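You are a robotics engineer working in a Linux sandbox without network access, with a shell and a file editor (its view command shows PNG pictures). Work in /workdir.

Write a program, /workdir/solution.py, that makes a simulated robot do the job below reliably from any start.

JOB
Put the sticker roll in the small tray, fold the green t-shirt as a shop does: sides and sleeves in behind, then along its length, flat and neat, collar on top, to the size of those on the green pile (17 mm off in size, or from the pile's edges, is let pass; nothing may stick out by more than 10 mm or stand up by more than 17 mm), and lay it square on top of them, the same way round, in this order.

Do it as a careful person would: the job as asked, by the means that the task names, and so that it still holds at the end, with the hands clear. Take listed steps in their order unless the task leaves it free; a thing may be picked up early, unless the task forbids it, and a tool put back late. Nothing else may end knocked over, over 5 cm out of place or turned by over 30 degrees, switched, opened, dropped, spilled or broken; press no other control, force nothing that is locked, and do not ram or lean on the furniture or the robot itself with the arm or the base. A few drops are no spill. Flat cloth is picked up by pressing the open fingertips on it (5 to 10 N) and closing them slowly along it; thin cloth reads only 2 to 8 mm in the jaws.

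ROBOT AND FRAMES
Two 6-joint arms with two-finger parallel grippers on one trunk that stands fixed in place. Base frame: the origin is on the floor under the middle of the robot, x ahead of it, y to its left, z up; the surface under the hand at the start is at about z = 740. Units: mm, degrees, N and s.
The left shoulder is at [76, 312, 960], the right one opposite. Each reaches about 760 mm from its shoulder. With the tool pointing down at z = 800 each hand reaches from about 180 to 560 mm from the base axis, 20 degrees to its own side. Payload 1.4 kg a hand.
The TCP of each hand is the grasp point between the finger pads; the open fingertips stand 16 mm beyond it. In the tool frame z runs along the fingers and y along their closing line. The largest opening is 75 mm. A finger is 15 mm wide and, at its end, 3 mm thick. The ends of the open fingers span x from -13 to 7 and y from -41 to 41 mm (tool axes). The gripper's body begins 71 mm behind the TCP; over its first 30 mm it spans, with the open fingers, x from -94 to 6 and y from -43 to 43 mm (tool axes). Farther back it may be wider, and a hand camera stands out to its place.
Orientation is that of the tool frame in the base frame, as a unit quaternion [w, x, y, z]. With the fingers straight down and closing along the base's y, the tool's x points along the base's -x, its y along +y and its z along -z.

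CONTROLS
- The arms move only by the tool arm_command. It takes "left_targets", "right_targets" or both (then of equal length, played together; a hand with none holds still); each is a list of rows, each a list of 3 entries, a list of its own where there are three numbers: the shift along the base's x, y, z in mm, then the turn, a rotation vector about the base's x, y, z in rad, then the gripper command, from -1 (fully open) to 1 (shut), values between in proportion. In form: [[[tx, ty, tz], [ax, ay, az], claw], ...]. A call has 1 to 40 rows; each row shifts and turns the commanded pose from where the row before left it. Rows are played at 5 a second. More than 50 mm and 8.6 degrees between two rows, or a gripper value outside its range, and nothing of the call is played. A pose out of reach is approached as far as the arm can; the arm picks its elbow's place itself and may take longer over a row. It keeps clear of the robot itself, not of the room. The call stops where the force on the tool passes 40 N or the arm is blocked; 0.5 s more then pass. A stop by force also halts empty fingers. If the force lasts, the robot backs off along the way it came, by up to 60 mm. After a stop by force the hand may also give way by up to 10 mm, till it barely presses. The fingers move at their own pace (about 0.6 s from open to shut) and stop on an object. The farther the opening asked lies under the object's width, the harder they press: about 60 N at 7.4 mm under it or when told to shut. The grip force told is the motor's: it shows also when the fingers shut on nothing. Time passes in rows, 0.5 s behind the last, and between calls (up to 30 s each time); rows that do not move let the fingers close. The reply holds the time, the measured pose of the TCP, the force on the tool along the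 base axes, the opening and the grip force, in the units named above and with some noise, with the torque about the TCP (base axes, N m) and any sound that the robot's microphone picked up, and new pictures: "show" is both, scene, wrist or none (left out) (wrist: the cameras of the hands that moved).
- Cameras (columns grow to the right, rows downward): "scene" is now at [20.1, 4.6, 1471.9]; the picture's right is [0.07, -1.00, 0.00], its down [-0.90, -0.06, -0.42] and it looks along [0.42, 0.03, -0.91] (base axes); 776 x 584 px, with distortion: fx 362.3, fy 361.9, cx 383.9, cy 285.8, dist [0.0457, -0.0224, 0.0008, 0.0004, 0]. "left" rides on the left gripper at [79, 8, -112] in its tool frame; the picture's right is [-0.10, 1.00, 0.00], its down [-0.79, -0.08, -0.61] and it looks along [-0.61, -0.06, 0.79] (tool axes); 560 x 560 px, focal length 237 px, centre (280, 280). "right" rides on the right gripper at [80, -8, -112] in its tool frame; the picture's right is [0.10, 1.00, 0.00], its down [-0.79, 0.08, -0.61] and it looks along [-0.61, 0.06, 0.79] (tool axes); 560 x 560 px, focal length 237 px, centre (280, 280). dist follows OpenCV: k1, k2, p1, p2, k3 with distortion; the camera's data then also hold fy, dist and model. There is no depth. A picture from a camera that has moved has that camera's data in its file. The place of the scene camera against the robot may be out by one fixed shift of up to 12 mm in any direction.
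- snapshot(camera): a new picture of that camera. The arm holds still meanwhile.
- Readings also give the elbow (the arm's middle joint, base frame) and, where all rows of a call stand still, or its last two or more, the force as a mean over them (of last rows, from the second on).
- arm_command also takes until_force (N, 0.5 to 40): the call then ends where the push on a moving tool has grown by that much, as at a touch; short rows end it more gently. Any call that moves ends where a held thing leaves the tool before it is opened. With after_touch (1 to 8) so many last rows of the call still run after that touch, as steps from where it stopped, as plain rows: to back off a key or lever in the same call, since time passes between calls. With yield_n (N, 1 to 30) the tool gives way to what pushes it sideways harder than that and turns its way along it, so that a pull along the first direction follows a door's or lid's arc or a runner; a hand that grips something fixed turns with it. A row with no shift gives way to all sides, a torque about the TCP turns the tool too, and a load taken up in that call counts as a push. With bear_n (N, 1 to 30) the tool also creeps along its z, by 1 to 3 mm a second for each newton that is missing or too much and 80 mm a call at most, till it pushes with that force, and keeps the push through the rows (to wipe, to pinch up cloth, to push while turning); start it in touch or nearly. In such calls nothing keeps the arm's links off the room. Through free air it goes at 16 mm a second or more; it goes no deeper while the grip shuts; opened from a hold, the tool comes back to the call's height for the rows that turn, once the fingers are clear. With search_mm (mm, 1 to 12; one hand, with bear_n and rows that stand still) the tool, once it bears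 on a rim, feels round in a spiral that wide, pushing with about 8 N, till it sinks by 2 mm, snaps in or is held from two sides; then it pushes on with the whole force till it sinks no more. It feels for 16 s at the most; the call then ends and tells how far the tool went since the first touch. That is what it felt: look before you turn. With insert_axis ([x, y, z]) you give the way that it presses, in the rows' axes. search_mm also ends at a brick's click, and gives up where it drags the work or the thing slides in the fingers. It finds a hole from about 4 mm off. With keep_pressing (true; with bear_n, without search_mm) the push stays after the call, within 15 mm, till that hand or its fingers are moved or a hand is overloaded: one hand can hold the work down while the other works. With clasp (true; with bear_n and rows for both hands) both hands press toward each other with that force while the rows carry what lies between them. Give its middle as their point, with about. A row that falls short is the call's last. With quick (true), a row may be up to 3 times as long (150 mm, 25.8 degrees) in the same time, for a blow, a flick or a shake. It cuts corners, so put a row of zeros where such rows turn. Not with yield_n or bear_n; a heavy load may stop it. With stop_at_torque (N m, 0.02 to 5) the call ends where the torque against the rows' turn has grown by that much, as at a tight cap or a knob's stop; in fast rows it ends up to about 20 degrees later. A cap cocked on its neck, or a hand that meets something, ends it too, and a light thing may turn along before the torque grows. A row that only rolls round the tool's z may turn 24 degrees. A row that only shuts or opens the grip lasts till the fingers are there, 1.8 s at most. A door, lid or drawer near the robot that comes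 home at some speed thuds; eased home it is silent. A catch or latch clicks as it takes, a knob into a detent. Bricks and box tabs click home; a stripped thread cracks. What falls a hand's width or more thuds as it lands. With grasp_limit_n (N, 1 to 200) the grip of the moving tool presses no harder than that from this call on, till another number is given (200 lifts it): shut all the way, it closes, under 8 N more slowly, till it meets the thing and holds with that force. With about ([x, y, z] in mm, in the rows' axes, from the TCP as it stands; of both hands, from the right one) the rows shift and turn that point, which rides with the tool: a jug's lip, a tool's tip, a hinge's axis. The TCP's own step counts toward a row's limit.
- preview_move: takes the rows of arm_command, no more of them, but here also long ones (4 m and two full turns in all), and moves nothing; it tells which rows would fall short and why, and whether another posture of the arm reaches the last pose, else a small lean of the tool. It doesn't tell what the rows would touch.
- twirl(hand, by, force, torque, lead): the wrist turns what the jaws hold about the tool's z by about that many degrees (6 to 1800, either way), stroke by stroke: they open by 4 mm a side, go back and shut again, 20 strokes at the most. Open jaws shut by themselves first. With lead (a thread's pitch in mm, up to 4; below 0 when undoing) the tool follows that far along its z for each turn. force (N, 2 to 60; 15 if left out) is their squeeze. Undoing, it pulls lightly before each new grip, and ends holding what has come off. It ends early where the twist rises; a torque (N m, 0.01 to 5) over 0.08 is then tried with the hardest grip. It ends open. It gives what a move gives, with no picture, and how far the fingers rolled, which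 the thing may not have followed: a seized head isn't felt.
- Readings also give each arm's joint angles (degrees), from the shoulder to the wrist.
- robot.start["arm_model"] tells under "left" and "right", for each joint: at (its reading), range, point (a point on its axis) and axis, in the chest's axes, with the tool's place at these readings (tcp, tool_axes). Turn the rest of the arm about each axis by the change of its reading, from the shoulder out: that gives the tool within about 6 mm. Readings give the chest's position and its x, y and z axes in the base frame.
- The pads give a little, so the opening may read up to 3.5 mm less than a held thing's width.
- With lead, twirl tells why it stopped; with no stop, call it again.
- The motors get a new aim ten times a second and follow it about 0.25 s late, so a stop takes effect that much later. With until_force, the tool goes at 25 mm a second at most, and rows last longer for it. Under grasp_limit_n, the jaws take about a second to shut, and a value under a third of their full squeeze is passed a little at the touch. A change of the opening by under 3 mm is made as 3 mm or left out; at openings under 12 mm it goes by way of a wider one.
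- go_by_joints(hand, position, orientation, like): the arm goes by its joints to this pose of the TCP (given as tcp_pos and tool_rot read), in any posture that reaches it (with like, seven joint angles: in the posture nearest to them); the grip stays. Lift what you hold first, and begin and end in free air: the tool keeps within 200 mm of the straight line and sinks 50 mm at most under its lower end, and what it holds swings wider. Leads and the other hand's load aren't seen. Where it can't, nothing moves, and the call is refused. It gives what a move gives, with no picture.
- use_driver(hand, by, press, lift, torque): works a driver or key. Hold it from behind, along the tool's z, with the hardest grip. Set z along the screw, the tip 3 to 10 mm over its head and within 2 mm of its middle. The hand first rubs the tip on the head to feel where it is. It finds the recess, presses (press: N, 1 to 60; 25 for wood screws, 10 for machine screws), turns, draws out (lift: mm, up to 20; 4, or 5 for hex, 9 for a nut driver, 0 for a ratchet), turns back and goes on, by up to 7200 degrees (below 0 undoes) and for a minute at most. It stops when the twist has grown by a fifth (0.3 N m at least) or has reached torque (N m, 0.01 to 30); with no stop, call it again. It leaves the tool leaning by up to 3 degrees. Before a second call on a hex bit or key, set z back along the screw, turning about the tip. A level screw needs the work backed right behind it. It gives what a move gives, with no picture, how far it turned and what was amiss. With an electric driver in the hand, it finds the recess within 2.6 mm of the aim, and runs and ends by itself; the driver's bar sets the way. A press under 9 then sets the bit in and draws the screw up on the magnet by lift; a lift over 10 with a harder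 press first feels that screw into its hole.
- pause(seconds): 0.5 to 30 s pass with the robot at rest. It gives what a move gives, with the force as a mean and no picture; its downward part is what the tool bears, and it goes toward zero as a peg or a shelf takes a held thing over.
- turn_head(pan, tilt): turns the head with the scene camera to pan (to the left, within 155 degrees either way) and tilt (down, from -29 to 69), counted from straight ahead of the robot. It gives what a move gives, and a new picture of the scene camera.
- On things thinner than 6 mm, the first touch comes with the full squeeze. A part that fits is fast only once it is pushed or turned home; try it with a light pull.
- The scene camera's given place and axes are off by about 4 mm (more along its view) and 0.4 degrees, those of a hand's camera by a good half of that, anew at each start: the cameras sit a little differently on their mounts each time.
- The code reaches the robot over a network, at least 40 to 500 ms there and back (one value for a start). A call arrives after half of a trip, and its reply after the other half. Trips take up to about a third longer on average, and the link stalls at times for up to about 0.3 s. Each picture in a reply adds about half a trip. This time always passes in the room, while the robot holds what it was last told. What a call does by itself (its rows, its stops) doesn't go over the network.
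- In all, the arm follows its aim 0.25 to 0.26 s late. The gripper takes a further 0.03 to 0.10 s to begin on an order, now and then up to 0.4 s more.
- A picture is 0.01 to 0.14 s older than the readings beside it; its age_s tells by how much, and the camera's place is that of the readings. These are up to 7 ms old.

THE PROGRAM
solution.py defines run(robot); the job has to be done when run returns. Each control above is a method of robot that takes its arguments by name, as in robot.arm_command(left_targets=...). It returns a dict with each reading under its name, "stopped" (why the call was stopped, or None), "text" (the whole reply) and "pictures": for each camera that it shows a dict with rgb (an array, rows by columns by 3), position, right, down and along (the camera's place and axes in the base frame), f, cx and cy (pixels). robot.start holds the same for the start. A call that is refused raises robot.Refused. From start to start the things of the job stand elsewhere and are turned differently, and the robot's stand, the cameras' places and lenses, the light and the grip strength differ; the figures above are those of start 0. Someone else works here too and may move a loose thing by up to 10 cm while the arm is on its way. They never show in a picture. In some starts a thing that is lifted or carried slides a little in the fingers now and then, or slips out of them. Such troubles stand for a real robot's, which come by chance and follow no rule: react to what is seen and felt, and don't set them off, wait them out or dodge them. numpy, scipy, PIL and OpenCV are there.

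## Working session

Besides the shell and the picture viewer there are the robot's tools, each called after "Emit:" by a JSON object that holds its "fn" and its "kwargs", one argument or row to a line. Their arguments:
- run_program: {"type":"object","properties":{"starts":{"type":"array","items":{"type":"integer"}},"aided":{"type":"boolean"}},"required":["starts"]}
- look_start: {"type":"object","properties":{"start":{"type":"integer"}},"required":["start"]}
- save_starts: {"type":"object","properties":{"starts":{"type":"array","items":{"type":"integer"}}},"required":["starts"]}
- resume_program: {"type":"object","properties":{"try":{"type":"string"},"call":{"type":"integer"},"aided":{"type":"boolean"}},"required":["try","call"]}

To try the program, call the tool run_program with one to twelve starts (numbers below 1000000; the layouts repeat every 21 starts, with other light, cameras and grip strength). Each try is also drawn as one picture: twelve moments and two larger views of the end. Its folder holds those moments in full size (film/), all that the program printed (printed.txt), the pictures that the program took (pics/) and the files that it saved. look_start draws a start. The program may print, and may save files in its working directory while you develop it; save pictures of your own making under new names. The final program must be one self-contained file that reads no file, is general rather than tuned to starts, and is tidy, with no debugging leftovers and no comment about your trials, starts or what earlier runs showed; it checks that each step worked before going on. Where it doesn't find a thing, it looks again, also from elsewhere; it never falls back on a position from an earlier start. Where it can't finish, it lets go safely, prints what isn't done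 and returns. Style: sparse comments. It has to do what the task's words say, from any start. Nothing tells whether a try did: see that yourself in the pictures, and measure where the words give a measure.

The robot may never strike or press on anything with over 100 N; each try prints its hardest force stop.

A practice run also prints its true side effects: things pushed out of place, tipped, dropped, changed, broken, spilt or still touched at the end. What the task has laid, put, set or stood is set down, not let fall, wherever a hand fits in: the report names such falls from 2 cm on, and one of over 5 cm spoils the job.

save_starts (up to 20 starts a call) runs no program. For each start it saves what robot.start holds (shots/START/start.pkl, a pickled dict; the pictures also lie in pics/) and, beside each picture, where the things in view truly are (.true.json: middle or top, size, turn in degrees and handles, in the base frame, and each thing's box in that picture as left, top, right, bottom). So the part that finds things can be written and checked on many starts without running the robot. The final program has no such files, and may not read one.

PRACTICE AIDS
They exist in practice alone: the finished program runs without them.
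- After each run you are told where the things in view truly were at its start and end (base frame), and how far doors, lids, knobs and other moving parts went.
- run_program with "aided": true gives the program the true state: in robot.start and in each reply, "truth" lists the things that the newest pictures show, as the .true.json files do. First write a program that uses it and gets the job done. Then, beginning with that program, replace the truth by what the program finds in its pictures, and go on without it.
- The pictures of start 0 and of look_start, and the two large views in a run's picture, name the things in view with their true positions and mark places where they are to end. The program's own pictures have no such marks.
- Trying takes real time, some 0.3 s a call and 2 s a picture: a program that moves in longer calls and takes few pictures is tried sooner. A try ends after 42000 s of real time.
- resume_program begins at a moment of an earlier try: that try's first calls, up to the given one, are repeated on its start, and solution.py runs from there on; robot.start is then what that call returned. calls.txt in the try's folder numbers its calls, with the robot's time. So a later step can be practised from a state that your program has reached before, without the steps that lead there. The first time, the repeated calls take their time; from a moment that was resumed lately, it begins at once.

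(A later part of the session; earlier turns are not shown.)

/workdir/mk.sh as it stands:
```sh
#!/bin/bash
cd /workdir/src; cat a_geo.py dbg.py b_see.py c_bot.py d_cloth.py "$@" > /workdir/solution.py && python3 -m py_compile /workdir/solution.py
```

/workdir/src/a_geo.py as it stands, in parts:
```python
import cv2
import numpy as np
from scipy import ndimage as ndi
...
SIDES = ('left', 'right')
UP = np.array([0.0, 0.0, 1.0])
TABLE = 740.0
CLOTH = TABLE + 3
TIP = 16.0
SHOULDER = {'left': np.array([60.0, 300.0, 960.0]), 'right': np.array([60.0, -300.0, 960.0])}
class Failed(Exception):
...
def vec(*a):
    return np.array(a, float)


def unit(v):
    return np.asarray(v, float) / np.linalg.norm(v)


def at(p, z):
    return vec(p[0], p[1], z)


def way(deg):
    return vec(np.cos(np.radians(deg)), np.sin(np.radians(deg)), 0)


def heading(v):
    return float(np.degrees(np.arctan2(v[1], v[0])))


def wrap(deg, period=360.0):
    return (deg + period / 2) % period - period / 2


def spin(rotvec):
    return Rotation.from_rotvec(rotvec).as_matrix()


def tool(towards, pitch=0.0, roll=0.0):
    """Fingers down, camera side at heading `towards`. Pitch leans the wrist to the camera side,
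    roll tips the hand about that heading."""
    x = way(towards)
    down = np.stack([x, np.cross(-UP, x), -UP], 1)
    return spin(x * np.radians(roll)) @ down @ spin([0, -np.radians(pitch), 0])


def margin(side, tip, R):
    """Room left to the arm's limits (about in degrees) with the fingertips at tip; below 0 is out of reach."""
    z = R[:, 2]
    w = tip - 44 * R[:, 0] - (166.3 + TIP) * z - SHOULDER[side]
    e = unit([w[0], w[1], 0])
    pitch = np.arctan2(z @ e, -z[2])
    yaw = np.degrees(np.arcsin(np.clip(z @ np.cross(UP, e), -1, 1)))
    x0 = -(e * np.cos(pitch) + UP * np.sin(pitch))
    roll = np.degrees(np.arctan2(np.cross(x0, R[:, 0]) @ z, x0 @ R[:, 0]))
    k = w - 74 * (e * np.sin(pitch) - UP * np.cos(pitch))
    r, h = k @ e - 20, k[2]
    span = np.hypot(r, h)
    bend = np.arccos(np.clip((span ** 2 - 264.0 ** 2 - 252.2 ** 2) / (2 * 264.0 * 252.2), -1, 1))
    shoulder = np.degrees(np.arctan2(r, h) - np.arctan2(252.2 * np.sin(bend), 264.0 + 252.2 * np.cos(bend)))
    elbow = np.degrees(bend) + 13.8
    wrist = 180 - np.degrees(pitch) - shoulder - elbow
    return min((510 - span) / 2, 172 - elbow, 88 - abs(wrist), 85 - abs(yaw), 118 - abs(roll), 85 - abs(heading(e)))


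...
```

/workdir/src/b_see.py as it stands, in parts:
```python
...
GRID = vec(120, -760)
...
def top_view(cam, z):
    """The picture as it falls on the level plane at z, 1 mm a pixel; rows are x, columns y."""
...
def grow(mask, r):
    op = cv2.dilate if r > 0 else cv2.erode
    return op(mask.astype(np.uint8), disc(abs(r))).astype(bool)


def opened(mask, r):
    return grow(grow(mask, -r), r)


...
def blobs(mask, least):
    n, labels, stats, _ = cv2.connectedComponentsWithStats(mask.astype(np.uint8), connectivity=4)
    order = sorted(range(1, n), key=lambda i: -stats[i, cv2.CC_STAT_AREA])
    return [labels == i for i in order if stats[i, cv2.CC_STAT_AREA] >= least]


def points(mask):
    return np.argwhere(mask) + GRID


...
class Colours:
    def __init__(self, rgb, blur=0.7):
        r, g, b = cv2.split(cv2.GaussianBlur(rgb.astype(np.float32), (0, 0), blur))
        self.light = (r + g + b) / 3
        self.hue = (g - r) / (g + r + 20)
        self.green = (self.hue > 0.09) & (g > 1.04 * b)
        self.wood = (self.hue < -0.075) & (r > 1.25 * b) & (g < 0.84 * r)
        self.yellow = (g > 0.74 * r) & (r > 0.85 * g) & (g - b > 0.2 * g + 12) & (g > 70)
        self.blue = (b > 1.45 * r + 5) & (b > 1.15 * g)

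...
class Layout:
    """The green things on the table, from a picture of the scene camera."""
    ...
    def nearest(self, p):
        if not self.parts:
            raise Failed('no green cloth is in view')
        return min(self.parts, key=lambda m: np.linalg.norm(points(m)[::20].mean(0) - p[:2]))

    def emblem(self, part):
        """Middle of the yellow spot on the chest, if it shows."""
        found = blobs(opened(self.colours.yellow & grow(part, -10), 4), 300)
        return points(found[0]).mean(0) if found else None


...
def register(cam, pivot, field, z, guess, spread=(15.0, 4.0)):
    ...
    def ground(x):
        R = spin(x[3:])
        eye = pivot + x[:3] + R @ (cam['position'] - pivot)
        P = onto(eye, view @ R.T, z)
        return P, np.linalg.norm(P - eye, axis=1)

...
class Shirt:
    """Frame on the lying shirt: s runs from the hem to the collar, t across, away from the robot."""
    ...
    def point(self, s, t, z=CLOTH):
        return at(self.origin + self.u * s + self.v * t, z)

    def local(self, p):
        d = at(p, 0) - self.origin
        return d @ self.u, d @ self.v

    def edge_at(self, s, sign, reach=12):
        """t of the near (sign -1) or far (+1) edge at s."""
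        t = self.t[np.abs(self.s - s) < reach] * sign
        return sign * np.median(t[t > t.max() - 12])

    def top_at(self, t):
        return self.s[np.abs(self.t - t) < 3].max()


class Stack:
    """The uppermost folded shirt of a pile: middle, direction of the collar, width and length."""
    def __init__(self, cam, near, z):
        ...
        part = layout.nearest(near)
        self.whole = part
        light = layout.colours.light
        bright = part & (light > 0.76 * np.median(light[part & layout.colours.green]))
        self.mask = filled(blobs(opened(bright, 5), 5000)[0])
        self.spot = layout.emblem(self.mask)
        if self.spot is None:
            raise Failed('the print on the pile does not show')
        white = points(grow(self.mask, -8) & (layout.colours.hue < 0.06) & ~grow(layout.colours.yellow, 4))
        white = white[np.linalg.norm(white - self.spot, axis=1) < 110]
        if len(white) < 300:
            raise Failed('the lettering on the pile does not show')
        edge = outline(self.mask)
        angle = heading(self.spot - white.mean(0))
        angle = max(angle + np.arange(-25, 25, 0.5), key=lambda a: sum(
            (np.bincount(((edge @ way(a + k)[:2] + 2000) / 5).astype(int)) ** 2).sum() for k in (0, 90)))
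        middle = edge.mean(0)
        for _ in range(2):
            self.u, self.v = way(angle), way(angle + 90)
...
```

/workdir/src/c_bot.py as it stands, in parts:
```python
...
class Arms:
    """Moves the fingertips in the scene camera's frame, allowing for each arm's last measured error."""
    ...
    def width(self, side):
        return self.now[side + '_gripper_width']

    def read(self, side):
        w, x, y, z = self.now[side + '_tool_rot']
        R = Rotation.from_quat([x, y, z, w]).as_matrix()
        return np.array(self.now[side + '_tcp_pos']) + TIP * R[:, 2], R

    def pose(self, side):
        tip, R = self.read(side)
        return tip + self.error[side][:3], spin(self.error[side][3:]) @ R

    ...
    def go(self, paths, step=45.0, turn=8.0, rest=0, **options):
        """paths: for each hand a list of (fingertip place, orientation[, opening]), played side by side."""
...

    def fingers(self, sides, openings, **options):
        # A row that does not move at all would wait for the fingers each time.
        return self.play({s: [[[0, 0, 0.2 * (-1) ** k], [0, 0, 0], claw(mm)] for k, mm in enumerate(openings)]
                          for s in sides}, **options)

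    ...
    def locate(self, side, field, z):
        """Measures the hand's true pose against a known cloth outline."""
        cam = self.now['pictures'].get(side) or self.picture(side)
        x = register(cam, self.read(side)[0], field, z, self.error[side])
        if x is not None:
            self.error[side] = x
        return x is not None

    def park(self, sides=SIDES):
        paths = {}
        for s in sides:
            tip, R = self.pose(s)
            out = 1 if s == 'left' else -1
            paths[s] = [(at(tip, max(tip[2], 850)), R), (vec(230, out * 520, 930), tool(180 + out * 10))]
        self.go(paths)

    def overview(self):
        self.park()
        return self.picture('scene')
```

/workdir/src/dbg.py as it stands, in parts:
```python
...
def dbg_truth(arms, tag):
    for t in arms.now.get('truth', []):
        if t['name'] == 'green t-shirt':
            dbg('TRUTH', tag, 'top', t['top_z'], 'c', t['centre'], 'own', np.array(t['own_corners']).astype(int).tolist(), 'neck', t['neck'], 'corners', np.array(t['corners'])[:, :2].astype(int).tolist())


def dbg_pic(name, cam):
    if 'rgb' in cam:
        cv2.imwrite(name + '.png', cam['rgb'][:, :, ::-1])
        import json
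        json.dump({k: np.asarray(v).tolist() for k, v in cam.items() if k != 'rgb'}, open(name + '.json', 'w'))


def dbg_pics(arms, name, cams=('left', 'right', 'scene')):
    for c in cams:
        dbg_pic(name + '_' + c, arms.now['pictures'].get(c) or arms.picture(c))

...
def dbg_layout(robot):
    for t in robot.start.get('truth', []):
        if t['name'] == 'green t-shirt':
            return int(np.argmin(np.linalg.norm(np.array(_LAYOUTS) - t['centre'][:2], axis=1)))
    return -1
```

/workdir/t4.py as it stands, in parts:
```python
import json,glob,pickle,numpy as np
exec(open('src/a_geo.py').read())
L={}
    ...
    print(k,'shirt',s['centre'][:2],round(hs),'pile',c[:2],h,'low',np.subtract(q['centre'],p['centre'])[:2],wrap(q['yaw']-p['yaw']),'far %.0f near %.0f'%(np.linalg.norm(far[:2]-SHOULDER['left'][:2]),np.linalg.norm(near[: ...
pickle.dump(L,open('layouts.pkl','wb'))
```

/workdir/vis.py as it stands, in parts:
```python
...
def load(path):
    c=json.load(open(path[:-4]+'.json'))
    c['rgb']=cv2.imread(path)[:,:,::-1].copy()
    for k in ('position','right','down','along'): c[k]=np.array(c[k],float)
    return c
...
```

```bash
cd /workdir && for k in 0 1 2 3 4 5 6 7 8 9 10 11; do echo "== $k $(head -1 runs/007_start$k/log.txt | cut -c1-105)"; grep -A12 '^fold' runs/007_start$k/log.txt | grep -E ' n(8|12) L' | grep -E 'w[0-9]\.' | awk '{print}' | sed 's/^ t[0-9.]* w[0-9]* //' | cut -c1-120; grep -E '^(one|strip)' runs/007_start$k/log.txt | sed 's/np.float64//g' | sed -E 's/([0-9])\.[0-9]+/\1/g'; done
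```

```text
== 0 0 {'open': 40, 'force': 6, 'rows': 6, 'rel_roll': 30, 'rel_z': 8, 'rel_open': 30, 'sweep': 0, 'drag': 30,
n8 L [352, 260, 746] F[-1, 0, 8] w4.2 R [359, -102, 738] F[-2, -1, 9] w4.2  
n8 L [493, 261, 725] F[-3, 0, 8] w2.7 R [517, -97, 729] F[-3, -1, 8] w4.2  
n12 L [340, 259, 893] F[-3, 0, 0] w2.7 R [350, -99, 896] F[-2, 0, 0] w3.8  
one [(130), (131)] [(-130), (-131), (-122)] ((329), (-22))
strip [(-94, 91), (-93, 95), (-99, 97), (-107, 100), (-109, 104)] ((317), (0)) 431
== 1 1 {'open': 50, 'force': 6, 'rows': 6, 'rel_roll': 0, 'rel_z': 10, 'rel_open': 30, 'sweep': 35, 'drag': 30
n8 L [319, 192, 748] F[-1, 0, 8] w3.3 R [346, -168, 739] F[-2, 0, 8] w4.1  
n8 L [437, 202, 911] F[-4, 2, -1] w3.3 R [462, -160, 903] F[-5, -2, -2] w4.1  
n8 L [461, 197, 747] F[-1, -1, 8] w1.9 R [488, -154, 735] F[-3, -1, 8] w3.7  
one [(130), (127)] [(-132), (-128), (-131)] ((331), (-35))
strip [(-100, 100), (-99, 99), (-101, 101), (-100, 108), (-99, 115)] ((326), (9)) 436
== 2 2 {'open': 60, 'force': 6, 'rows': 6, 'rel_roll': 30, 'rel_z': 25, 'rel_open': 40, 'sweep': 0, 'drag': 30
n8 L [280, 191, 744] F[0, -1, 9] w4.2 R [355, -166, 736] F[0, 0, 9] w3.5  
== 3 3 {'open': 40, 'force': 9, 'rows': 6, 'rel_roll': 45, 'rel_z': 10, 'rel_open': 30, 'sweep': 20, 'drag': 3
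== 4 4 {'open': 50, 'force': 9, 'rows': 6, 'rel_roll': 30, 'rel_z': 8, 'rel_open': 30, 'sweep': 0, 'drag': 30,
n8 L [349, 256, 740] F[-3, 0, 12] w3.5 R [345, -106, 737] F[-2, 0, 11] w4.3  
n8 L [503, 251, 736] F[-4, -1, 11] w3.9 R [495, -102, 731] F[1, 2, 11] w3.5  
n12 L [340, 256, 892] F[-4, 0, -1] w3.9 R [341, -105, 887] F[-1, 0, -1] w3.5  ['right hand out of reach, approached as f
one [(130), (131)] [(-129), (-130), (-125)] ((330), (-28))
strip [(-106, 107), (-106, 105), (-103, 104), (-96, 113), (-92, 119)] ((323), (10)) 439
== 5 5 {'open': 60, 'force': 9, 'rows': 6, 'rel_roll': 0, 'rel_z': 10, 'rel_open': 30, 'sweep': 35, 'drag': 30
n8 L [316, 191, 745] F[-2, 1, 11] w4.4 R [374, -169, 738] F[-2, 0, 11] w3.7  
n8 L [429, 208, 903] F[-3, 1, -1] w4.4 R [489, -152, 900] F[-6, -3, -2] w3.7  
n8 L [442, 210, 750] F[-2, -1, 10] w2.6 R [505, -144, 735] F[-2, 1, 11] w4.4  
n12 L [280, 185, 906] F[2, -2, -1] w2.6 R [348, -177, 886] F[2, 1, 0] w4.4  
one [(128), (127)] [(-129), (-127), (-137)] ((332), (-36))
strip [(-103, 103), (-104, 104), (-102, 99), (-94, 108), (-87, 114)] ((331), (14)) 446
== 6 6 {'open': 40, 'force': 6, 'rows': 10, 'rel_roll': 30, 'rel_z': 25, 'rel_open': 40, 'sweep': 0, 'drag': 3
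== 7 7 {'open': 50, 'force': 6, 'rows': 10, 'rel_roll': 45, 'rel_z': 10, 'rel_open': 30, 'sweep': 20, 'drag': 
n12 L [297, 304, 748] F[-2, 0, 8] w4.1 R [353, -51, 732] F[-1, -1, 8] w3.6  
n12 L [430, 339, 729] F[-2, -1, 8] w3.7 R [503, -27, 722] F[-1, -1, 7] w0.0  
one [(45), (78)] [(-23), (-179), (-137)] ((347), (-48))
== 8 8 {'open': 60, 'force': 6, 'rows': 10, 'rel_roll': 30, 'rel_z': 8, 'rel_open': 30, 'sweep': 0, 'drag': 30
n12 L [344, 255, 741] F[-1, 0, 7] w4.5 R [374, -105, 737] F[-1, -1, 8] w3.8  
n12 L [484, 262, 730] F[-1, -1, 7] w4.5 R [514, -95, 725] F[-3, -1, 8] w3.8  
n12 L [333, 258, 889] F[-4, 0, -2] w4.2 R [353, -102, 882] F[-1, 0, 0] w3.8  
one [(126), (129)] [(-125), (-129), (-121)] ((330), (-26))
strip [(-102, 101), (-99, 98), (-98, 99), (-97, 96), (-88, 97)] ((311), (11)) 426
== 9 9 {'open': 40, 'force': 9, 'rows': 10, 'rel_roll': 0, 'rel_z': 10, 'rel_open': 30, 'sweep': 35, 'drag': 3
== 10 10 {'open': 50, 'force': 9, 'rows': 10, 'rel_roll': 30, 'rel_z': 25, 'rel_open': 40, 'sweep': 0, 'drag': 
n12 L [296, 239, 745] F[-1, -1, 11] w3.5 R [356, -119, 741] F[-1, 0, 11] w4.1  
n12 L [441, 256, 729] F[-2, 0, 12] w3.8 R [500, -98, 733] F[1, 1, 10] w3.8  
n12 L [282, 239, 889] F[-3, 0, -1] w3.8 R [330, -120, 892] F[-1, 0, 0] w3.8  ['right hand out of reach, approached as fa
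one [(132), (132)] [(-130), (-132), (-131)] ((330), (-26))
strip [(-104, 103), (-106, 105), (-107, 109), (-100, 114), (-96, 122)] ((319), (17)) 430
== 11 11 {'open': 60, 'force': 9, 'rows': 10, 'rel_roll': 45, 'rel_z': 10, 'rel_open': 30, 'sweep': 20, 'drag':
n12 L [339, 124, 745] F[-1, 0, 11] w4.4 R [367, -235, 743] F[-1, 1, 11] w4.4  
n12 L [478, 129, 736] F[-2, 1, 11] w3.7 R [512, -227, 732] F[-2, 1, 11] w3.5  
n12 L [315, 124, 891] F[-3, 1, 0] w3.7 R [340, -237, 885] F[-5, 0, -1] w3.5  
one [(128), (128)] [(-127), (-128), (-124)] ((330), (-34))
strip [(-97, 99), (-100, 99), (-102, 103), (-104, 105), (-105, 113)] ((326), (-2)) 437
```

```bash
cd /workdir && cat vis.py && cat > t5.py <<'EOF'
import json,glob,pickle,numpy as np,sys
from vis import load
dbg=print
exec(open('src/a_geo.py').read()); exec(open('src/b_see.py').read())
L=pickle.load(open('layouts.pkl','rb'))
for k in range(12):
    cam=load(f'runs/007_start{k}/map0.png')
    for key in ('position','right','down','along'): cam[key]=np.array(cam[key])
    rgb=top_view(cam,743); c=Colours(rgb,1.0)
    l=L[k]; u=way(l['hs']); p=np.array(l['shirt'])+u*107
    def patch(p,r):
        i,j=(np.array(p[:2])-GRID).astype(int); return cv2.GaussianBlur(rgb,(0,0),1)[i-r:i+r,j-r:j+r].reshape(-1,3).astype(float)
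    q=patch(p,28); y=q[np.argsort(q[:,0]-q[:,2])[-350:]]
    w=patch(p-u*50,30); w=w[np.argsort(w[:,2])[-300:]]
    print(k,'spot',np.median(y,0),'white',np.median(w,0),'cloth',np.median(patch(p-u*220,20),0),'wood',np.median(patch(p+vec(230,200,0),20),0),'roll',np.percentile(patch(np.array(l['roll']),15),75,0))
EOF
python3 t5.py
```

```text
import numpy as np, cv2, json, sys
def load(path):
    c=json.load(open(path[:-4]+'.json'))
    c['rgb']=cv2.imread(path)[:,:,::-1].copy()
    for k in ('position','right','down','along'): c[k]=np.array(c[k],float)
    return c
def project(c,P):
    d=np.asarray(P,float)-c['position']
    z=d@c['along']; x=d@c['right']/z; y=d@c['down']/z
    if c.get('dist') is not None:
        k1,k2,p1,p2,k3=c['dist']; r=x*x+y*y; s=1+r*(k1+r*(k2+r*k3))
        x,y=x*s+2*p1*x*y+p2*(r+2*x*x),y*s+p1*(r+2*y*y)+2*p2*x*y
    return np.stack([c['f']*x+c['cx'],c.get('fy',c['f'])*y+c['cy']],-1)
def ortho(c,z=743,x=(150,800),y=(-560,480),s=1.0,grid=True):
    xs=np.arange(x[1],x[0],-1/s); ys=np.arange(y[1],y[0],-1/s)
    X,Y=np.meshgrid(xs,ys,indexing='ij')
    uv=project(c,np.stack([X,Y,np.full_like(X,z)],-1)).astype(np.float32)
    im=cv2.remap(c['rgb'],uv[...,0],uv[...,1],cv2.INTER_CUBIC)[:,:,::-1].copy()
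    if grid:
        for gx in range(-1000,1000,50):
            for gy in range(-1000,1000,50):
                p=(int((y[1]-gy)*s),int((x[1]-gx)*s))
                cv2.drawMarker(im,p,(255,255,255) if gx%100==0 and gy%100==0 else (0,0,0),cv2.MARKER_CROSS,5,1)
        for gx in range(-1000,1000,100): cv2.putText(im,str(gx),(2,int((x[1]-gx)*s)),0,0.4,(0,255,255),1)
        for gy in range(-1000,1000,100): cv2.putText(im,str(gy),(int((y[1]-gy)*s),im.shape[0]-3),0,0.4,(0,255,255),1)
    return im
0 spot [244. 236. 148.] white [241. 241. 214.] cloth [ 94. 152.  98.] wood [206. 131.  78.] roll [236. 201.  82.]
1 spot [244. 233. 144.] white [238. 243. 233.] cloth [ 81. 142. 102.] wood [190. 126.  89.] roll [232.   203.25  85.  ]
2 spot [253. 252. 178.] white [250.  252.5 240. ] cloth [ 96. 159. 112.] wood [219. 150. 106.] roll [250. 223. 116.]
3 spot [248.5 252.  190. ] white [250. 252. 246.] cloth [107. 172. 123.] wood [220. 147. 100.] roll [252. 229. 125.]
4 spot [253. 248. 170.] white [250. 251. 240.] cloth [ 97. 160. 115.] wood [208. 133.  84.] roll [251. 219.  99.]
5 spot [237. 237. 148.] white [226. 241. 240.] cloth [ 76. 146. 116.] wood [185. 134. 104.] roll [209. 193.  65.]
6 spot [232. 248. 198.] white [232.  248.  250.5] cloth [ 97. 169. 128.] wood [205. 150. 109.] roll [237. 227. 129.]
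7 spot [255. 255. 187.] white [252. 254. 251.] cloth [ 96. 169. 128.] wood [214. 150. 111.] roll [250. 233. 123.]
8 spot [255. 255. 158.] white [254. 255. 255.] cloth [ 88. 158. 123.] wood [206. 138. 105.] roll [254. 227.  95.]
9 spot [254. 255. 192.] white [255. 255. 254.] cloth [106. 176. 124.] wood [223. 152. 104.] roll [255. 245. 144.]
10 spot [247. 248. 169.] white [242. 251. 245.] cloth [ 88. 162. 124.] wood [204. 147. 113.] roll [247. 229. 117.]
11 spot [223. 223. 139.] white [216. 230. 222.] cloth [ 75. 139. 102.] wood [178. 126.  92.] roll [214.   196.25  89.  ]
```

```bash
cd /workdir && python3 - <<'EOF'
import re
s=open('src/b_see.py').read()
s=s.replace("""        self.yellow = (g > 0.74 * r) & (r > 0.85 * g) & (g - b > 0.2 * g + 12) & (g > 70)
""","""        self.gold = (g - b) * ((g > 0.8 * r) & (r > 0.85 * g))
""")
s=s.replace("""        found = blobs(opened(self.colours.yellow & grow(part, -10), 4), 300)
        return points(found[0]).mean(0) if found else None
""","""        gold = self.colours.gold * grow(part, -10)
        smooth = cv2.GaussianBlur(gold, (0, 0), 7)
        if smooth.max() < 27:
            return None
        return points(grow(smooth > 0.9 * smooth.max(), 18) & (gold > 0.6 * smooth.max())).mean(0)
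""")
s=s.replace("""        white = points(grow(self.mask, -8) & (layout.colours.hue < 0.06) & ~grow(layout.colours.yellow, 4))
        white = white[np.linalg.norm(white - self.spot, axis=1) < 110]
""","""        white = points(grow(self.mask, -8) & (layout.colours.hue < 0.06))
        white = white[np.abs(np.linalg.norm(white - self.spot, axis=1) - 67) < 43]
""")
open('src/b_see.py','w').write(s)
s=open('src/a_geo.py').read()
a=s.index('def margin'); b=s.index('def project')
s=s[:a]+'''def turn_between(R, R0):
    return Rotation.from_matrix(R @ R0.T).as_rotvec()


def joint_room(side, tip, R):
    """Room left to each limit of the arm, about in degrees, with the fingertips at tip."""
    x, z = R[:, 0], R[:, 2]
    w = tip - 44 * x - (166.3 + TIP) * z - SHOULDER[side]
    r = math.hypot(w[0], w[1])
    e, n = vec(w[0] / r, w[1] / r, 0), vec(-w[1] / r, w[0] / r, 0)
    pitch = math.atan2(z @ e, -z[2])
    x0 = -(e * math.cos(pitch) + UP * math.sin(pitch))
    roll = math.atan2(-x0 @ R[:, 1], x0 @ x)
    r, h = r - 74 * math.sin(pitch) - 20, w[2] + 74 * math.cos(pitch)
    span = math.hypot(r, h)
    bend = math.acos(min(1, (span ** 2 - 264.0 ** 2 - 252.2 ** 2) / (2 * 264.0 * 252.2)))
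    shoulder = math.atan2(r, h) - math.atan2(252.2 * math.sin(bend), 264.0 + 252.2 * math.cos(bend))
    wrist = 166.2 - math.degrees(pitch + shoulder + bend)
    return [(512 - span) / 2, 158 - math.degrees(bend), 88 - abs(wrist), 75 - abs(math.degrees(math.asin(z @ n))),
            118 - abs(math.degrees(roll)), 85 - abs(heading(e))]


# Balls that stand for a hand, from its fingertips: body, wrist, camera, fingers.
BALLS = np.array([[-44, 0, -102], [-44, 0, -182], [79, 0, -128], [-5, 0, -45]], float)
RADII = vec(50, 66, 22, 28)


def shortfalls(poses, floor, spare):
    """How far the poses come short of room at the joints, the table, the robot's own deck and each other."""
    short, balls = [], []
    for side, (tip, R) in poses.items():
        c = tip + BALLS @ R.T
        deck = np.hypot(np.maximum(c[:, 0] - 140, 0), np.abs(c[:, 2] - 850).clip(50) - 50)
        short += [spare - np.array(joint_room(side, tip, R)), (10 + RADII - deck) / 2, (floor + 12 + RADII[:3] - c[:3, 2]) / 2]
        balls.append(c)
    if len(balls) == 2:
        short.append((8 + RADII[:, None] + RADII - np.linalg.norm(balls[0][:, None] - balls[1], axis=2)).ravel() / 2)
    return np.maximum(np.concatenate(short), 0)


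def fit_hands(tips, wanted, before=None, level=False, floor=TABLE, spare=8.0, stiff=(1, 1, 1)):
    """Orientations near the wanted ones that the arms can take, and what is still lacking.
    With level, the two fingertips of a hand stay at one height."""
    sides = list(tips)
    before = before or wanted

    def poses(x):
        return {s: (tips[s], spin(np.radians(x[3 * i:3 * i + 3])) @ before[s]) for i, s in enumerate(sides)}

    def cost(x):
        p = poses(x)
        off = [np.degrees(turn_between(p[s][1], wanted[s])) * stiff for s in sides]
        return np.concatenate(off + [0.3 * x, 8 * shortfalls(p, floor, spare), [2000 * level * p[s][1][2, 1] for s in sides]])

    best = poses(least_squares(cost, np.zeros(3 * len(sides)), diff_step=1e-3, ftol=1e-3, max_nfev=30).x)
    return best, shortfalls(best, floor, 0).max()


'''+s[b:]
s=s.replace('import cv2\n','import math\n\nimport cv2\n',1)
s=s.replace("""    return Rotation.from_rotvec(rotvec).as_matrix()""","""    return cv2.Rodrigues(np.asarray(rotvec, float))[0]""")
s=s.replace("""    return Rotation.from_matrix(R @ R0.T).as_rotvec()""","""    return cv2.Rodrigues(R @ R0.T)[0].ravel()""")
open('src/a_geo.py','w').write(s)
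EOF
cat > t6.py <<'EOF'
import pickle,time,numpy as np
exec(open('src/a_geo.py').read())
L=pickle.load(open('layouts.pkl','rb'))
def desc(p):
    tip,R=p; z=R[:,2]; lean=np.degrees(np.arccos(-z[2])); 
    ax=np.cross(z,-UP); Rv=spin(unit(ax)*np.radians(lean))@R if lean>0.01 else R
    return '%4.0f|%2.0f@%4.0f'%(heading(Rv[:,0]),lean,heading(-z))
for k in (0,1,5,7,9,11,14,17):
    l=L[k]; hs=-80; u=way(hs); v=way(hs+90); C=vec(405,min(max(l['shirt'][1],50),l['shirt'][1]+70),748)
    t0=time.time()
    tips={'left':C+70*v,'right':C-70*v}
    p,lack=fit_hands(tips,{'left':tool(heading(v),0),'right':tool(heading(-v),10)},level=True,spare=6)
    R0={s:p[s][1] for s in SIDES}
    print(k,'pinch',desc(p['left']),desc(p['right']),round(lack))
    turn=l['h']-hs; U=way(l['h']); c=at(l['pile'],782)
    far=c+104*U+205*UP; end=c-92*U+12*UP; top=at(C,995)
    st=[(C+120*UP,0,0),(top,0,0)]+[(top+(far-top)*f,f,0) for f in (.25,.5,.75,1)]+[(far+(end-far)*f,1,r) for f,r in ((.33,20),(.66,30),(1,30))]
    for cen,f,roll in st:
        Q=spin(UP*np.radians(turn*f)); vv=Q@v; Q=spin(-vv*np.radians(roll))@Q
        tips={'left':cen+70*vv,'right':cen-70*vv}
        want={s:Q@R0[s] for s in SIDES}
        p,lack=fit_hands(tips,want,{s:p[s][1] for s in SIDES},spare=5)
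        print('   ',cen.round(),desc(p['left']),desc(p['right']),round(lack),[np.degrees(turn_between(p[s][1],want[s])).round().astype(int).tolist() for s in SIDES]) if k in (0,1,7) or f==1 and roll in(0,30) and cen[2]<800 or f==1 and roll==0 else 0
    print('   time',round(time.time()-t0,2))
EOF
python3 t6.py
```

```text
0 pinch   34| 3@  34 -170|24@-170 0
    [405.  51. 868.]   34| 3@  33 -170|24@-170 0 [[0, 0, 0], [0, 0, 0]]
    [405.  51. 995.]   34|11@ 118 -170|30@-170 0 [[-8, -8, 0], [1, -6, 0]]
    [428. -34. 993.]   50|19@ 126 -151|28@-150 0 [[-13, -14, -4], [3, -3, -2]]
    [ 452. -119.  991.]   69|31@ 134 -131|24@-131 0 [[-19, -23, -5], [0, 0, -2]]
    [ 475. -204.  989.]   89|44@ 131 -110|24@-110 0 [[-28, -31, -5], [0, 0, -2]]
    [ 499. -289.  987.]  111|58@ 129  -91|24@-117 0 [[-41, -37, -4], [-2, -10, -5]]
    [ 434. -292.  923.]  111|47@ 142  -84|30@-125 0 [[-24, -17, -9], [0, 1, 0]]
    [ 370. -294.  860.]  111|42@ 154  -85|36@-139 0 [[-13, -7, -7], [-1, 1, -3]]
    [ 303. -296.  794.]  113|37@ 159  -90|34@-147 0 [[-9, -3, -5], [-3, 2, -9]]
   time 0.2
1 pinch   34| 3@  34 -170|24@-170 0
    [405.  50. 868.]   34| 3@  33 -170|24@-170 0 [[0, 0, 0], [0, 0, 0]]
    [405.  50. 995.]   34|11@ 118 -170|30@-170 0 [[-8, -8, 0], [1, -6, 0]]
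    [436. -53. 993.]   50|22@ 127 -150|28@-148 0 [[-15, -16, -5], [3, -3, -2]]
    [ 466. -156.  991.]   71|38@ 133 -128|24@-128 0 [[-23, -28, -6], [0, 0, -2]]
    [ 497. -259.  989.]   92|55@ 129 -107|25@-113 0 [[-37, -37, -6], [0, -2, -3]]
    [ 527. -362.  987.]  115|78@ 126  -87|25@-133 0 [[-58, -48, -5], [-5, -18, -8]]
    [ 463. -370.  923.]  113|65@ 134  -89|28@-132 0 [[-41, -28, -14], [-3, 1, -11]]
    [ 399. -378.  860.]  111|58@ 140  -94|34@-149 0 [[-31, -17, -17], [-3, 3, -17]]
    [ 333. -386.  794.]  112|52@ 140 -100|31@-158 0 [[-28, -12, -15], [-5, 4, -24]]
   time 0.21
5 pinch   34| 3@  34 -170|24@-170 0
    [ 547. -338.  987.]  107|76@ 129  -91|27@-132 0 [[-51, -52, -10], [-3, -17, -9]]
    [ 351. -355.  794.]  112|48@ 145  -94|34@-151 0 [[-22, -10, -12], [-4, 2, -16]]
   time 0.19
7 pinch   40| 0@-125 -170|25@-170 0
    [405. 119. 868.]   40| 0@ -23 -170|25@-170 0 [[0, 0, 0], [0, 0, 0]]
    [405. 119. 995.]   41| 8@ 128 -170|29@-170 0 [[-6, -5, 1], [1, -4, 0]]
    [434.  38. 993.]   62|13@ 138 -147|29@-147 0 [[-9, -10, -3], [3, -4, -2]]
    [463. -43. 991.]   84|23@ 147 -122|25@-122 0 [[-12, -20, -6], [0, 0, -2]]
    [ 492. -124.  989.]  110|35@ 141  -97|25@-100 0 [[-20, -28, -5], [0, -1, -3]]
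    [ 521. -204.  987.]  137|46@ 136  -74|26@-113 0 [[-31, -34, -3], [1, -16, -8]]
    [ 460. -227.  923.]  137|39@ 154  -71|30@-112 0 [[-22, -17, -8], [-2, 0, -5]]
    [ 399. -249.  860.]  136|38@ 167  -74|36@-128 0 [[-16, -9, -9], [-2, 1, -11]]
    [ 337. -271.  794.]  137|35@ 168  -79|33@-136 0 [[-15, -6, -8], [-5, 2, -16]]
   time 0.23
9 pinch   30| 5@  30 -170|23@-170 0
    [ 540. -427.  987.]   89|98@ 119  -96|29@-148 8 [[-66, -67, -21], [-5, -22, -19]]
    [ 346. -457.  794.]   97|69@ 120 -107|31@-165 0 [[-45, -15, -31], [-5, 5, -33]]
   time 0.22
11 pinch   30| 5@  30 -170|23@-170 0
    [ 527. -419.  987.]   75|97@ 118 -107|27@-142 6 [[-67, -65, -20], [-4, -15, -15]]
    [ 331. -402.  794.]   95|55@ 133 -104|33@-162 0 [[-27, -11, -15], [-3, 3, -16]]
   time 0.23
14 pinch   22| 4@-159 -170|32@-170 0
    [ 549. -502.  987.]   39|94@ 111 -123|39@-158 46 [[-66, -74, -46], [-6, -21, -33]]
    [ 355. -481.  794.]   51|79@ 106 -115|38@-158 0 [[-51, -25, -51], [0, 6, -27]]
   time 0.2
17 pinch   35| 2@  35 -170|24@-170 0
    [ 481. -333.  987.]   88|67@ 124 -111|25@-119 0 [[-50, -42, -7], [-1, -3, -3]]
    [ 296. -269.  794.]   96|32@ 156 -102|33@-147 0 [[-1, 0, 0], [3, 7, 2]]
   time 0.2
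```

```bash
cd /workdir && python3 - <<'EOF'
s=open('src/c_bot.py').read()
s=s.replace("Rotation.from_matrix(R @ R0.T).as_rotvec()","turn_between(R, R0)")
a=s.index('    def fingers(')
s=s[:a]+'''    def carry(self, stations, floor=TABLE, spare=7.0, **options):
        """stations: for each one the fingertips' places and the orientations wanted there."""
        before = {s: self.pose(s)[1] for s in stations[0][0]}
        paths = {s: [] for s in before}
        for tips, wanted in stations:
            poses, lack = fit_hands(tips, wanted, before, floor=floor, spare=spare)
            if lack > 0:
                dbg('  lack', lack, tips)
            for s in paths:
                paths[s].append(poses[s])
                before[s] = poses[s][1]
        return self.go(paths, **options)

'''+s[a:]
a=s.index('    def park('); b=s.index('    def overview(')
s=s[:a]+'''    def park(self, sides=SIDES):
        now = {s: self.pose(s) for s in sides}
        clear = {s: at(tip + 50 * unit(at(SHOULDER[s] - tip, 0)) * (tip[0] > 420), max(tip[2], 860)) for s, (tip, _) in now.items()}
        if any(tip[2] < 850 for tip, _ in now.values()):
            self.carry([(clear, {s: now[s][1] for s in sides})])
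        for _ in range(2):
            goal = {s: vec(230, 520 * np.sign(SHOULDER[s][1]), 930) for s in sides}
            self.go({s: [(goal[s], tool(180 + 10 * np.sign(goal[s][1])))] for s in sides})
            if all(np.linalg.norm(self.pose(s)[0] - goal[s]) < 60 for s in sides):
                break

'''+s[b:]
open('src/c_bot.py','w').write(s)
EOF
cat > src/d_cloth.py <<'EOF'


# ---------------------------------------------------------------- cloth

P = dict(open=50, force=10, rows=10, rel_roll=30, rel_z=8, rel_open=30, drag=25, end2=10, mid_open=60, mid_force=10, inset=22,
         lay_roll=30, lay_z=14, lay_open=35, lay_drag=10, collar=236, width=182, left_turn=0, high1=245)


def pinch(arms, poses, shirt, opening, force):
    """Presses the open fingertips on the cloth and gathers it. poses: place and orientation for each hand."""
    sides = list(poses)
    arms.go({s: [(p + 70 * UP, R, opening)] for s, (p, R) in poses.items()})
    for height in (45, 22):
        arms.go({s: [(p + height * UP, R)] for s, (p, R) in poses.items()}, step=25, rest=1, show='wrist')
        for s in sides:
            arms.locate(s, shirt.field, shirt.z)
    arms.go({s: [(p + 14 * UP, R)] for s, (p, R) in poses.items()})
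    arms.fingers(sides, [opening] * 6, bear_n=force, insert_axis=[0, 0, -1], show='wrist')
    dbg_pics(arms, TAG[0] + '_press', sides)
    pressed = {s: arms.pose(s)[0] for s in sides}
    arms.fingers(sides, [opening] + list(np.linspace(opening, 12, P['rows'])[1:]) + [0, 0], bear_n=force, insert_axis=[0, 0, -1], show='wrist')
    dbg_pics(arms, TAG[0] + '_pinch', sides)
    dbg('PINCH', TAG[0], [(s, (pressed[s] - poses[s][0]).round().tolist(), arms.width(s)) for s in sides])
    for s in sides:
        arms.error[s][2] += np.clip(TABLE + 1 - pressed[s][2], -15, 15)
    if min(arms.width(s) for s in sides) < 1.0:
        raise Failed('missed')
    return {s: at(pressed[s], TABLE) for s in sides}


def let_go(arms, opening, back=50):
    arms.fingers(SIDES, [opening] * 2, show='wrist')
    dbg_pics(arms, TAG[0] + '_open', SIDES)
    now = {s: arms.pose(s) for s in SIDES}
    arms.carry([({s: tip + back * unit(UP - R[:, 2]) for s, (tip, R) in now.items()}, {s: now[s][1] for s in SIDES})], step=25, show='wrist')
    dbg_truth(arms, 'free')
    dbg_pics(arms, TAG[0] + '_free', SIDES)


def fold_side(arms, shirt, sign, t_hem, t_top, flap, goal=None):
    """Lifts the fold line till the side hangs free and lays it down with the side underneath."""
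    places = {'left': shirt.point(30, t_hem), 'right': shirt.point(shirt.top_at(t_top) - 36, t_top)}
    u = unit(places['right'] - places['left'])
    out = np.cross(UP, u) * sign
    poses, lack = fit_hands(places, {'left': tool(heading(-u)), 'right': tool(heading(u))}, level=True, spare=16)
    dbg('fold', sign, places, lack)
    held = pinch(arms, poses, shirt, P['open'], P['force'])
    middle = (places['left'] + places['right']) / 2
    reach = np.linalg.norm(held['right'] - held['left']) / 2 + 2
    shift, turn = (goal[0] - middle, wrap(goal[1] - heading(u))) if goal else (np.zeros(3), 0)

    def station(inward, height, roll, moved=1.0):
        Q = spin(UP * np.radians(turn * moved))
        centre = at(middle + shift * moved - Q @ out * inward, TABLE + height)
        lean = spin(np.cross(UP, Q @ out) * np.radians(roll))
        return ({'left': centre - Q @ u * reach, 'right': centre + Q @ u * reach}, {s: lean @ Q @ poses[s][1] for s in SIDES})

    roll = P['rel_roll']
    arms.carry([station(15, 40, 0, 0)], step=20)
    if goal:
        high, end = P['high1'], 0
        arms.carry([station(110, 140, 0, 0), station(high - 45, high - 20, 0, 0.3), station(high - 5, high, 0)], step=25, show='both')
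        down = [station(flap + 15, flap + 10, roll / 3)]
    else:
        high, end = flap + 18, P['end2']
        arms.carry([station(35, 75, 0), station(80, 125, 0), station(120, high, 0), station(flap + 10, high, roll / 3)], step=25, show='both')
        down = []
    dbg_truth(arms, 'top')
    dbg_pics(arms, TAG[0] + '_top')
    arms.carry(down + [station(end + flap * 0.5 + 4, flap * 0.5 + 12, roll), station(end + 18, 18 + P['rel_z'], roll)], step=20)
    arms.carry([station(end, P['rel_z'], roll)], step=12, show='wrist')
    dbg_truth(arms, 'down')
    dbg_pics(arms, TAG[0] + '_down', SIDES)
    let_go(arms, P['rel_open'])


def fold_onto_pile(arms, strip, pile):
    s_fold = strip.length - P['collar']
    places = {'left': strip.point(s_fold, strip.edge_at(s_fold, 1) - P['inset']), 'right': strip.point(s_fold, strip.edge_at(s_fold, -1) + P['inset'])}
    v = strip.v
    poses, lack = fit_hands(places, {'left': tool(heading(v) + P['left_turn']), 'right': tool(heading(-v), 10)}, level=True, spare=7)
    dbg('length fold', places, lack, [round(heading(poses[s][1][:, 0])) for s in SIDES])
    held = pinch(arms, poses, strip, P['mid_open'], P['mid_force'])
    middle = (held['left'] + held['right']) / 2
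    reach = np.linalg.norm(places['left'] - places['right']) / 2 + 2
    turn = wrap(heading(pile.u) - heading(strip.u))
    tuft = P['mid_open'] / 2 - 3
    hang = P['collar'] - tuft
    top = pile.middle[2] + 4
    end = at(pile.middle + 3 * pile.v - pile.u * (114 + 6 - tuft), top)

    def station(centre, turned, roll=0.0):
        Q = spin(UP * np.radians(turn * turned))
        lean = spin(-Q @ v * np.radians(roll))
        return {'left': centre + Q @ v * reach, 'right': centre - Q @ v * reach}, {s: lean @ Q @ poses[s][1] for s in SIDES}

    high = at(middle, top + hang + 12)
    far = end + pile.u * (hang + P['lay_drag']) + UP * (hang + 12)
    arms.carry([station(middle + 45 * UP, 0)], step=15, show='both')
    dbg_pics(arms, TAG[0] + '_lift')
    arms.carry([station(middle + 140 * UP, 0), station(high, 0)], step=20, show='both')
    dbg_truth(arms, 'hang')
    dbg_pics(arms, TAG[0] + '_hang')
    arms.carry([station(high + (far - high) * f, f) for f in (0.25, 0.5, 0.75, 1)], spare=4, step=22, turn=6, rest=2, show='both')
    dbg_truth(arms, 'over')
    dbg_pics(arms, TAG[0] + '_over')
    roll = P['lay_roll']
    low = end + UP * P['lay_z']
    arms.carry([station(far + (low - far) * f, 1, roll * r) for f, r in ((0.25, 0.5), (0.5, 1))], spare=4, step=18, show='both')
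    dbg_truth(arms, 'half')
    dbg_pics(arms, TAG[0] + '_half')
    arms.carry([station(far + (low - far) * f, 1, roll) for f in (0.7, 0.92)], step=18)
    arms.carry([station(low, 1, roll)], step=12, show='both')
    dbg_truth(arms, 'down')
    dbg_pics(arms, TAG[0] + '_down')
    let_go(arms, P['lay_open'])
EOF
cat > src/x1.py <<'EOF'


TAG = ['']


def run(robot):
    k = dbg_layout(robot)
    i = [0, 1, 2, 3, 4, 5, 6, 7, 8, 10, 12, 13].index(k)
    P.update(left_turn=(0, 0, 80, 135)[i % 4], mid_open=(50, 65)[i // 4 % 2], inset=(20, 28, 20)[i // 4], lay_roll=(30, 50, 30)[i % 3])
    P.update(end2=(10, 22)[i % 2], open=(50, 50, 42)[i % 3], high1=(245, 165)[i // 2 % 2])
    dbg(k, P)
    arms = Arms(robot)
    try:
        arms.park()
        arms.now = robot.turn_head(pan=0, tilt=60)
        cam = arms.now['pictures']['scene']
        dbg_pic('map0', cam)
        layout = Layout(cam)
        shirt = Shirt(layout, layout.parts[0])
        pile = Stack(cam, points(layout.parts[1]).mean(0), 778)
        dbg('pile', pile.middle, heading(pile.u), pile.width, pile.length)
        half = P['width'] / 2 + 2
        flap = shirt.t.max() - half - P['open'] / 2
        dbg('shirt', shirt.local(shirt.spot), shirt.half, shirt.length, shirt.t.max())
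        TAG[0] = 'a'
        y = shirt.point(225, 0)[1]
        centre = vec(412, min(max(y, 50), y + 70), CLOTH)
        fold_side(arms, shirt, -1, -half, -half, flap, (centre - 14 * way(-80) - way(10) * (half - P['open'] / 2 + 4), -80))
        cam = arms.overview()
        dbg_pic('map1', cam)
        layout = Layout(cam)
        one = Shirt(layout, layout.nearest(centre), way(-80))
        dbg_strip(arms, one, 'one')
        TAG[0] = 'b'
        fold_side(arms, one, 1, one.edge_at(40, -1) + 2 * half, one.edge_at(370, -1) + 2 * half, flap)
        cam = arms.overview()
        dbg_pic('map2', cam)
        layout = Layout(cam, CLOTH + 5)
        strip = Shirt(layout, layout.nearest(centre), one.u)
        dbg_strip(arms, strip, 'strip')
        TAG[0] = 'c'
        fold_onto_pile(arms, strip, pile)
        dbg_pic('map3', arms.overview())
        dbg_end(arms)
    except Failed as e:
        print('failed', TAG, e)
EOF
cat >> src/dbg.py <<'EOF'


def dbg_strip(arms, sh, tag):
    I = lambda a: np.round(a).astype(int).tolist()
    extra = ''
    for t in arms.robot.snapshot(camera='scene').get('truth', arms.now.get('truth', [])):
        if t['name'] == 'green t-shirt':
            extra = 'own %s neck %s top %s' % ([I(sh.local(c)) for c in t['own_corners']], I(sh.local(t['neck'])), t['top_z'])
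    dbg('STRIP', tag, 'at', I(sh.point(225, 0)[:2]), round(heading(sh.u)), [I([sh.edge_at(s, -1), sh.edge_at(s, 1)]) for s in (30, 120, 210, 300, 380)], 'spot', I(sh.local(sh.spot)), 'len', round(sh.length), extra)


def dbg_end(arms):
    I = lambda a: np.round(a).astype(int).tolist()
    T = arms.robot.snapshot(camera='scene').get('truth', arms.now.get('truth', []))
    piles = [t for t in T if t['name'].startswith('folded')]
    if not piles:
        return dbg('END no truth')
    p = max(piles, key=lambda t: t['centre'][2])
    h = wrap(p['yaw'] + 90)
    loc = lambda c: I([(at(c, 0) - at(p['centre'], 0)) @ way(h), (at(c, 0) - at(p['centre'], 0)) @ way(h + 90)])
    for t in T:
        if t['name'] == 'green t-shirt':
            dbg('END top', t['top_z'], 'corners', [loc(c) for c in t['corners']], 'own', [loc(c) for c in t['own_corners']], 'neck', loc(t['neck']), 'centre', loc(t['centre']), 'size', t.get('size'))
            dbg('RAW', t)
EOF
./mk.sh x1.py
```

```text
(no output)
```

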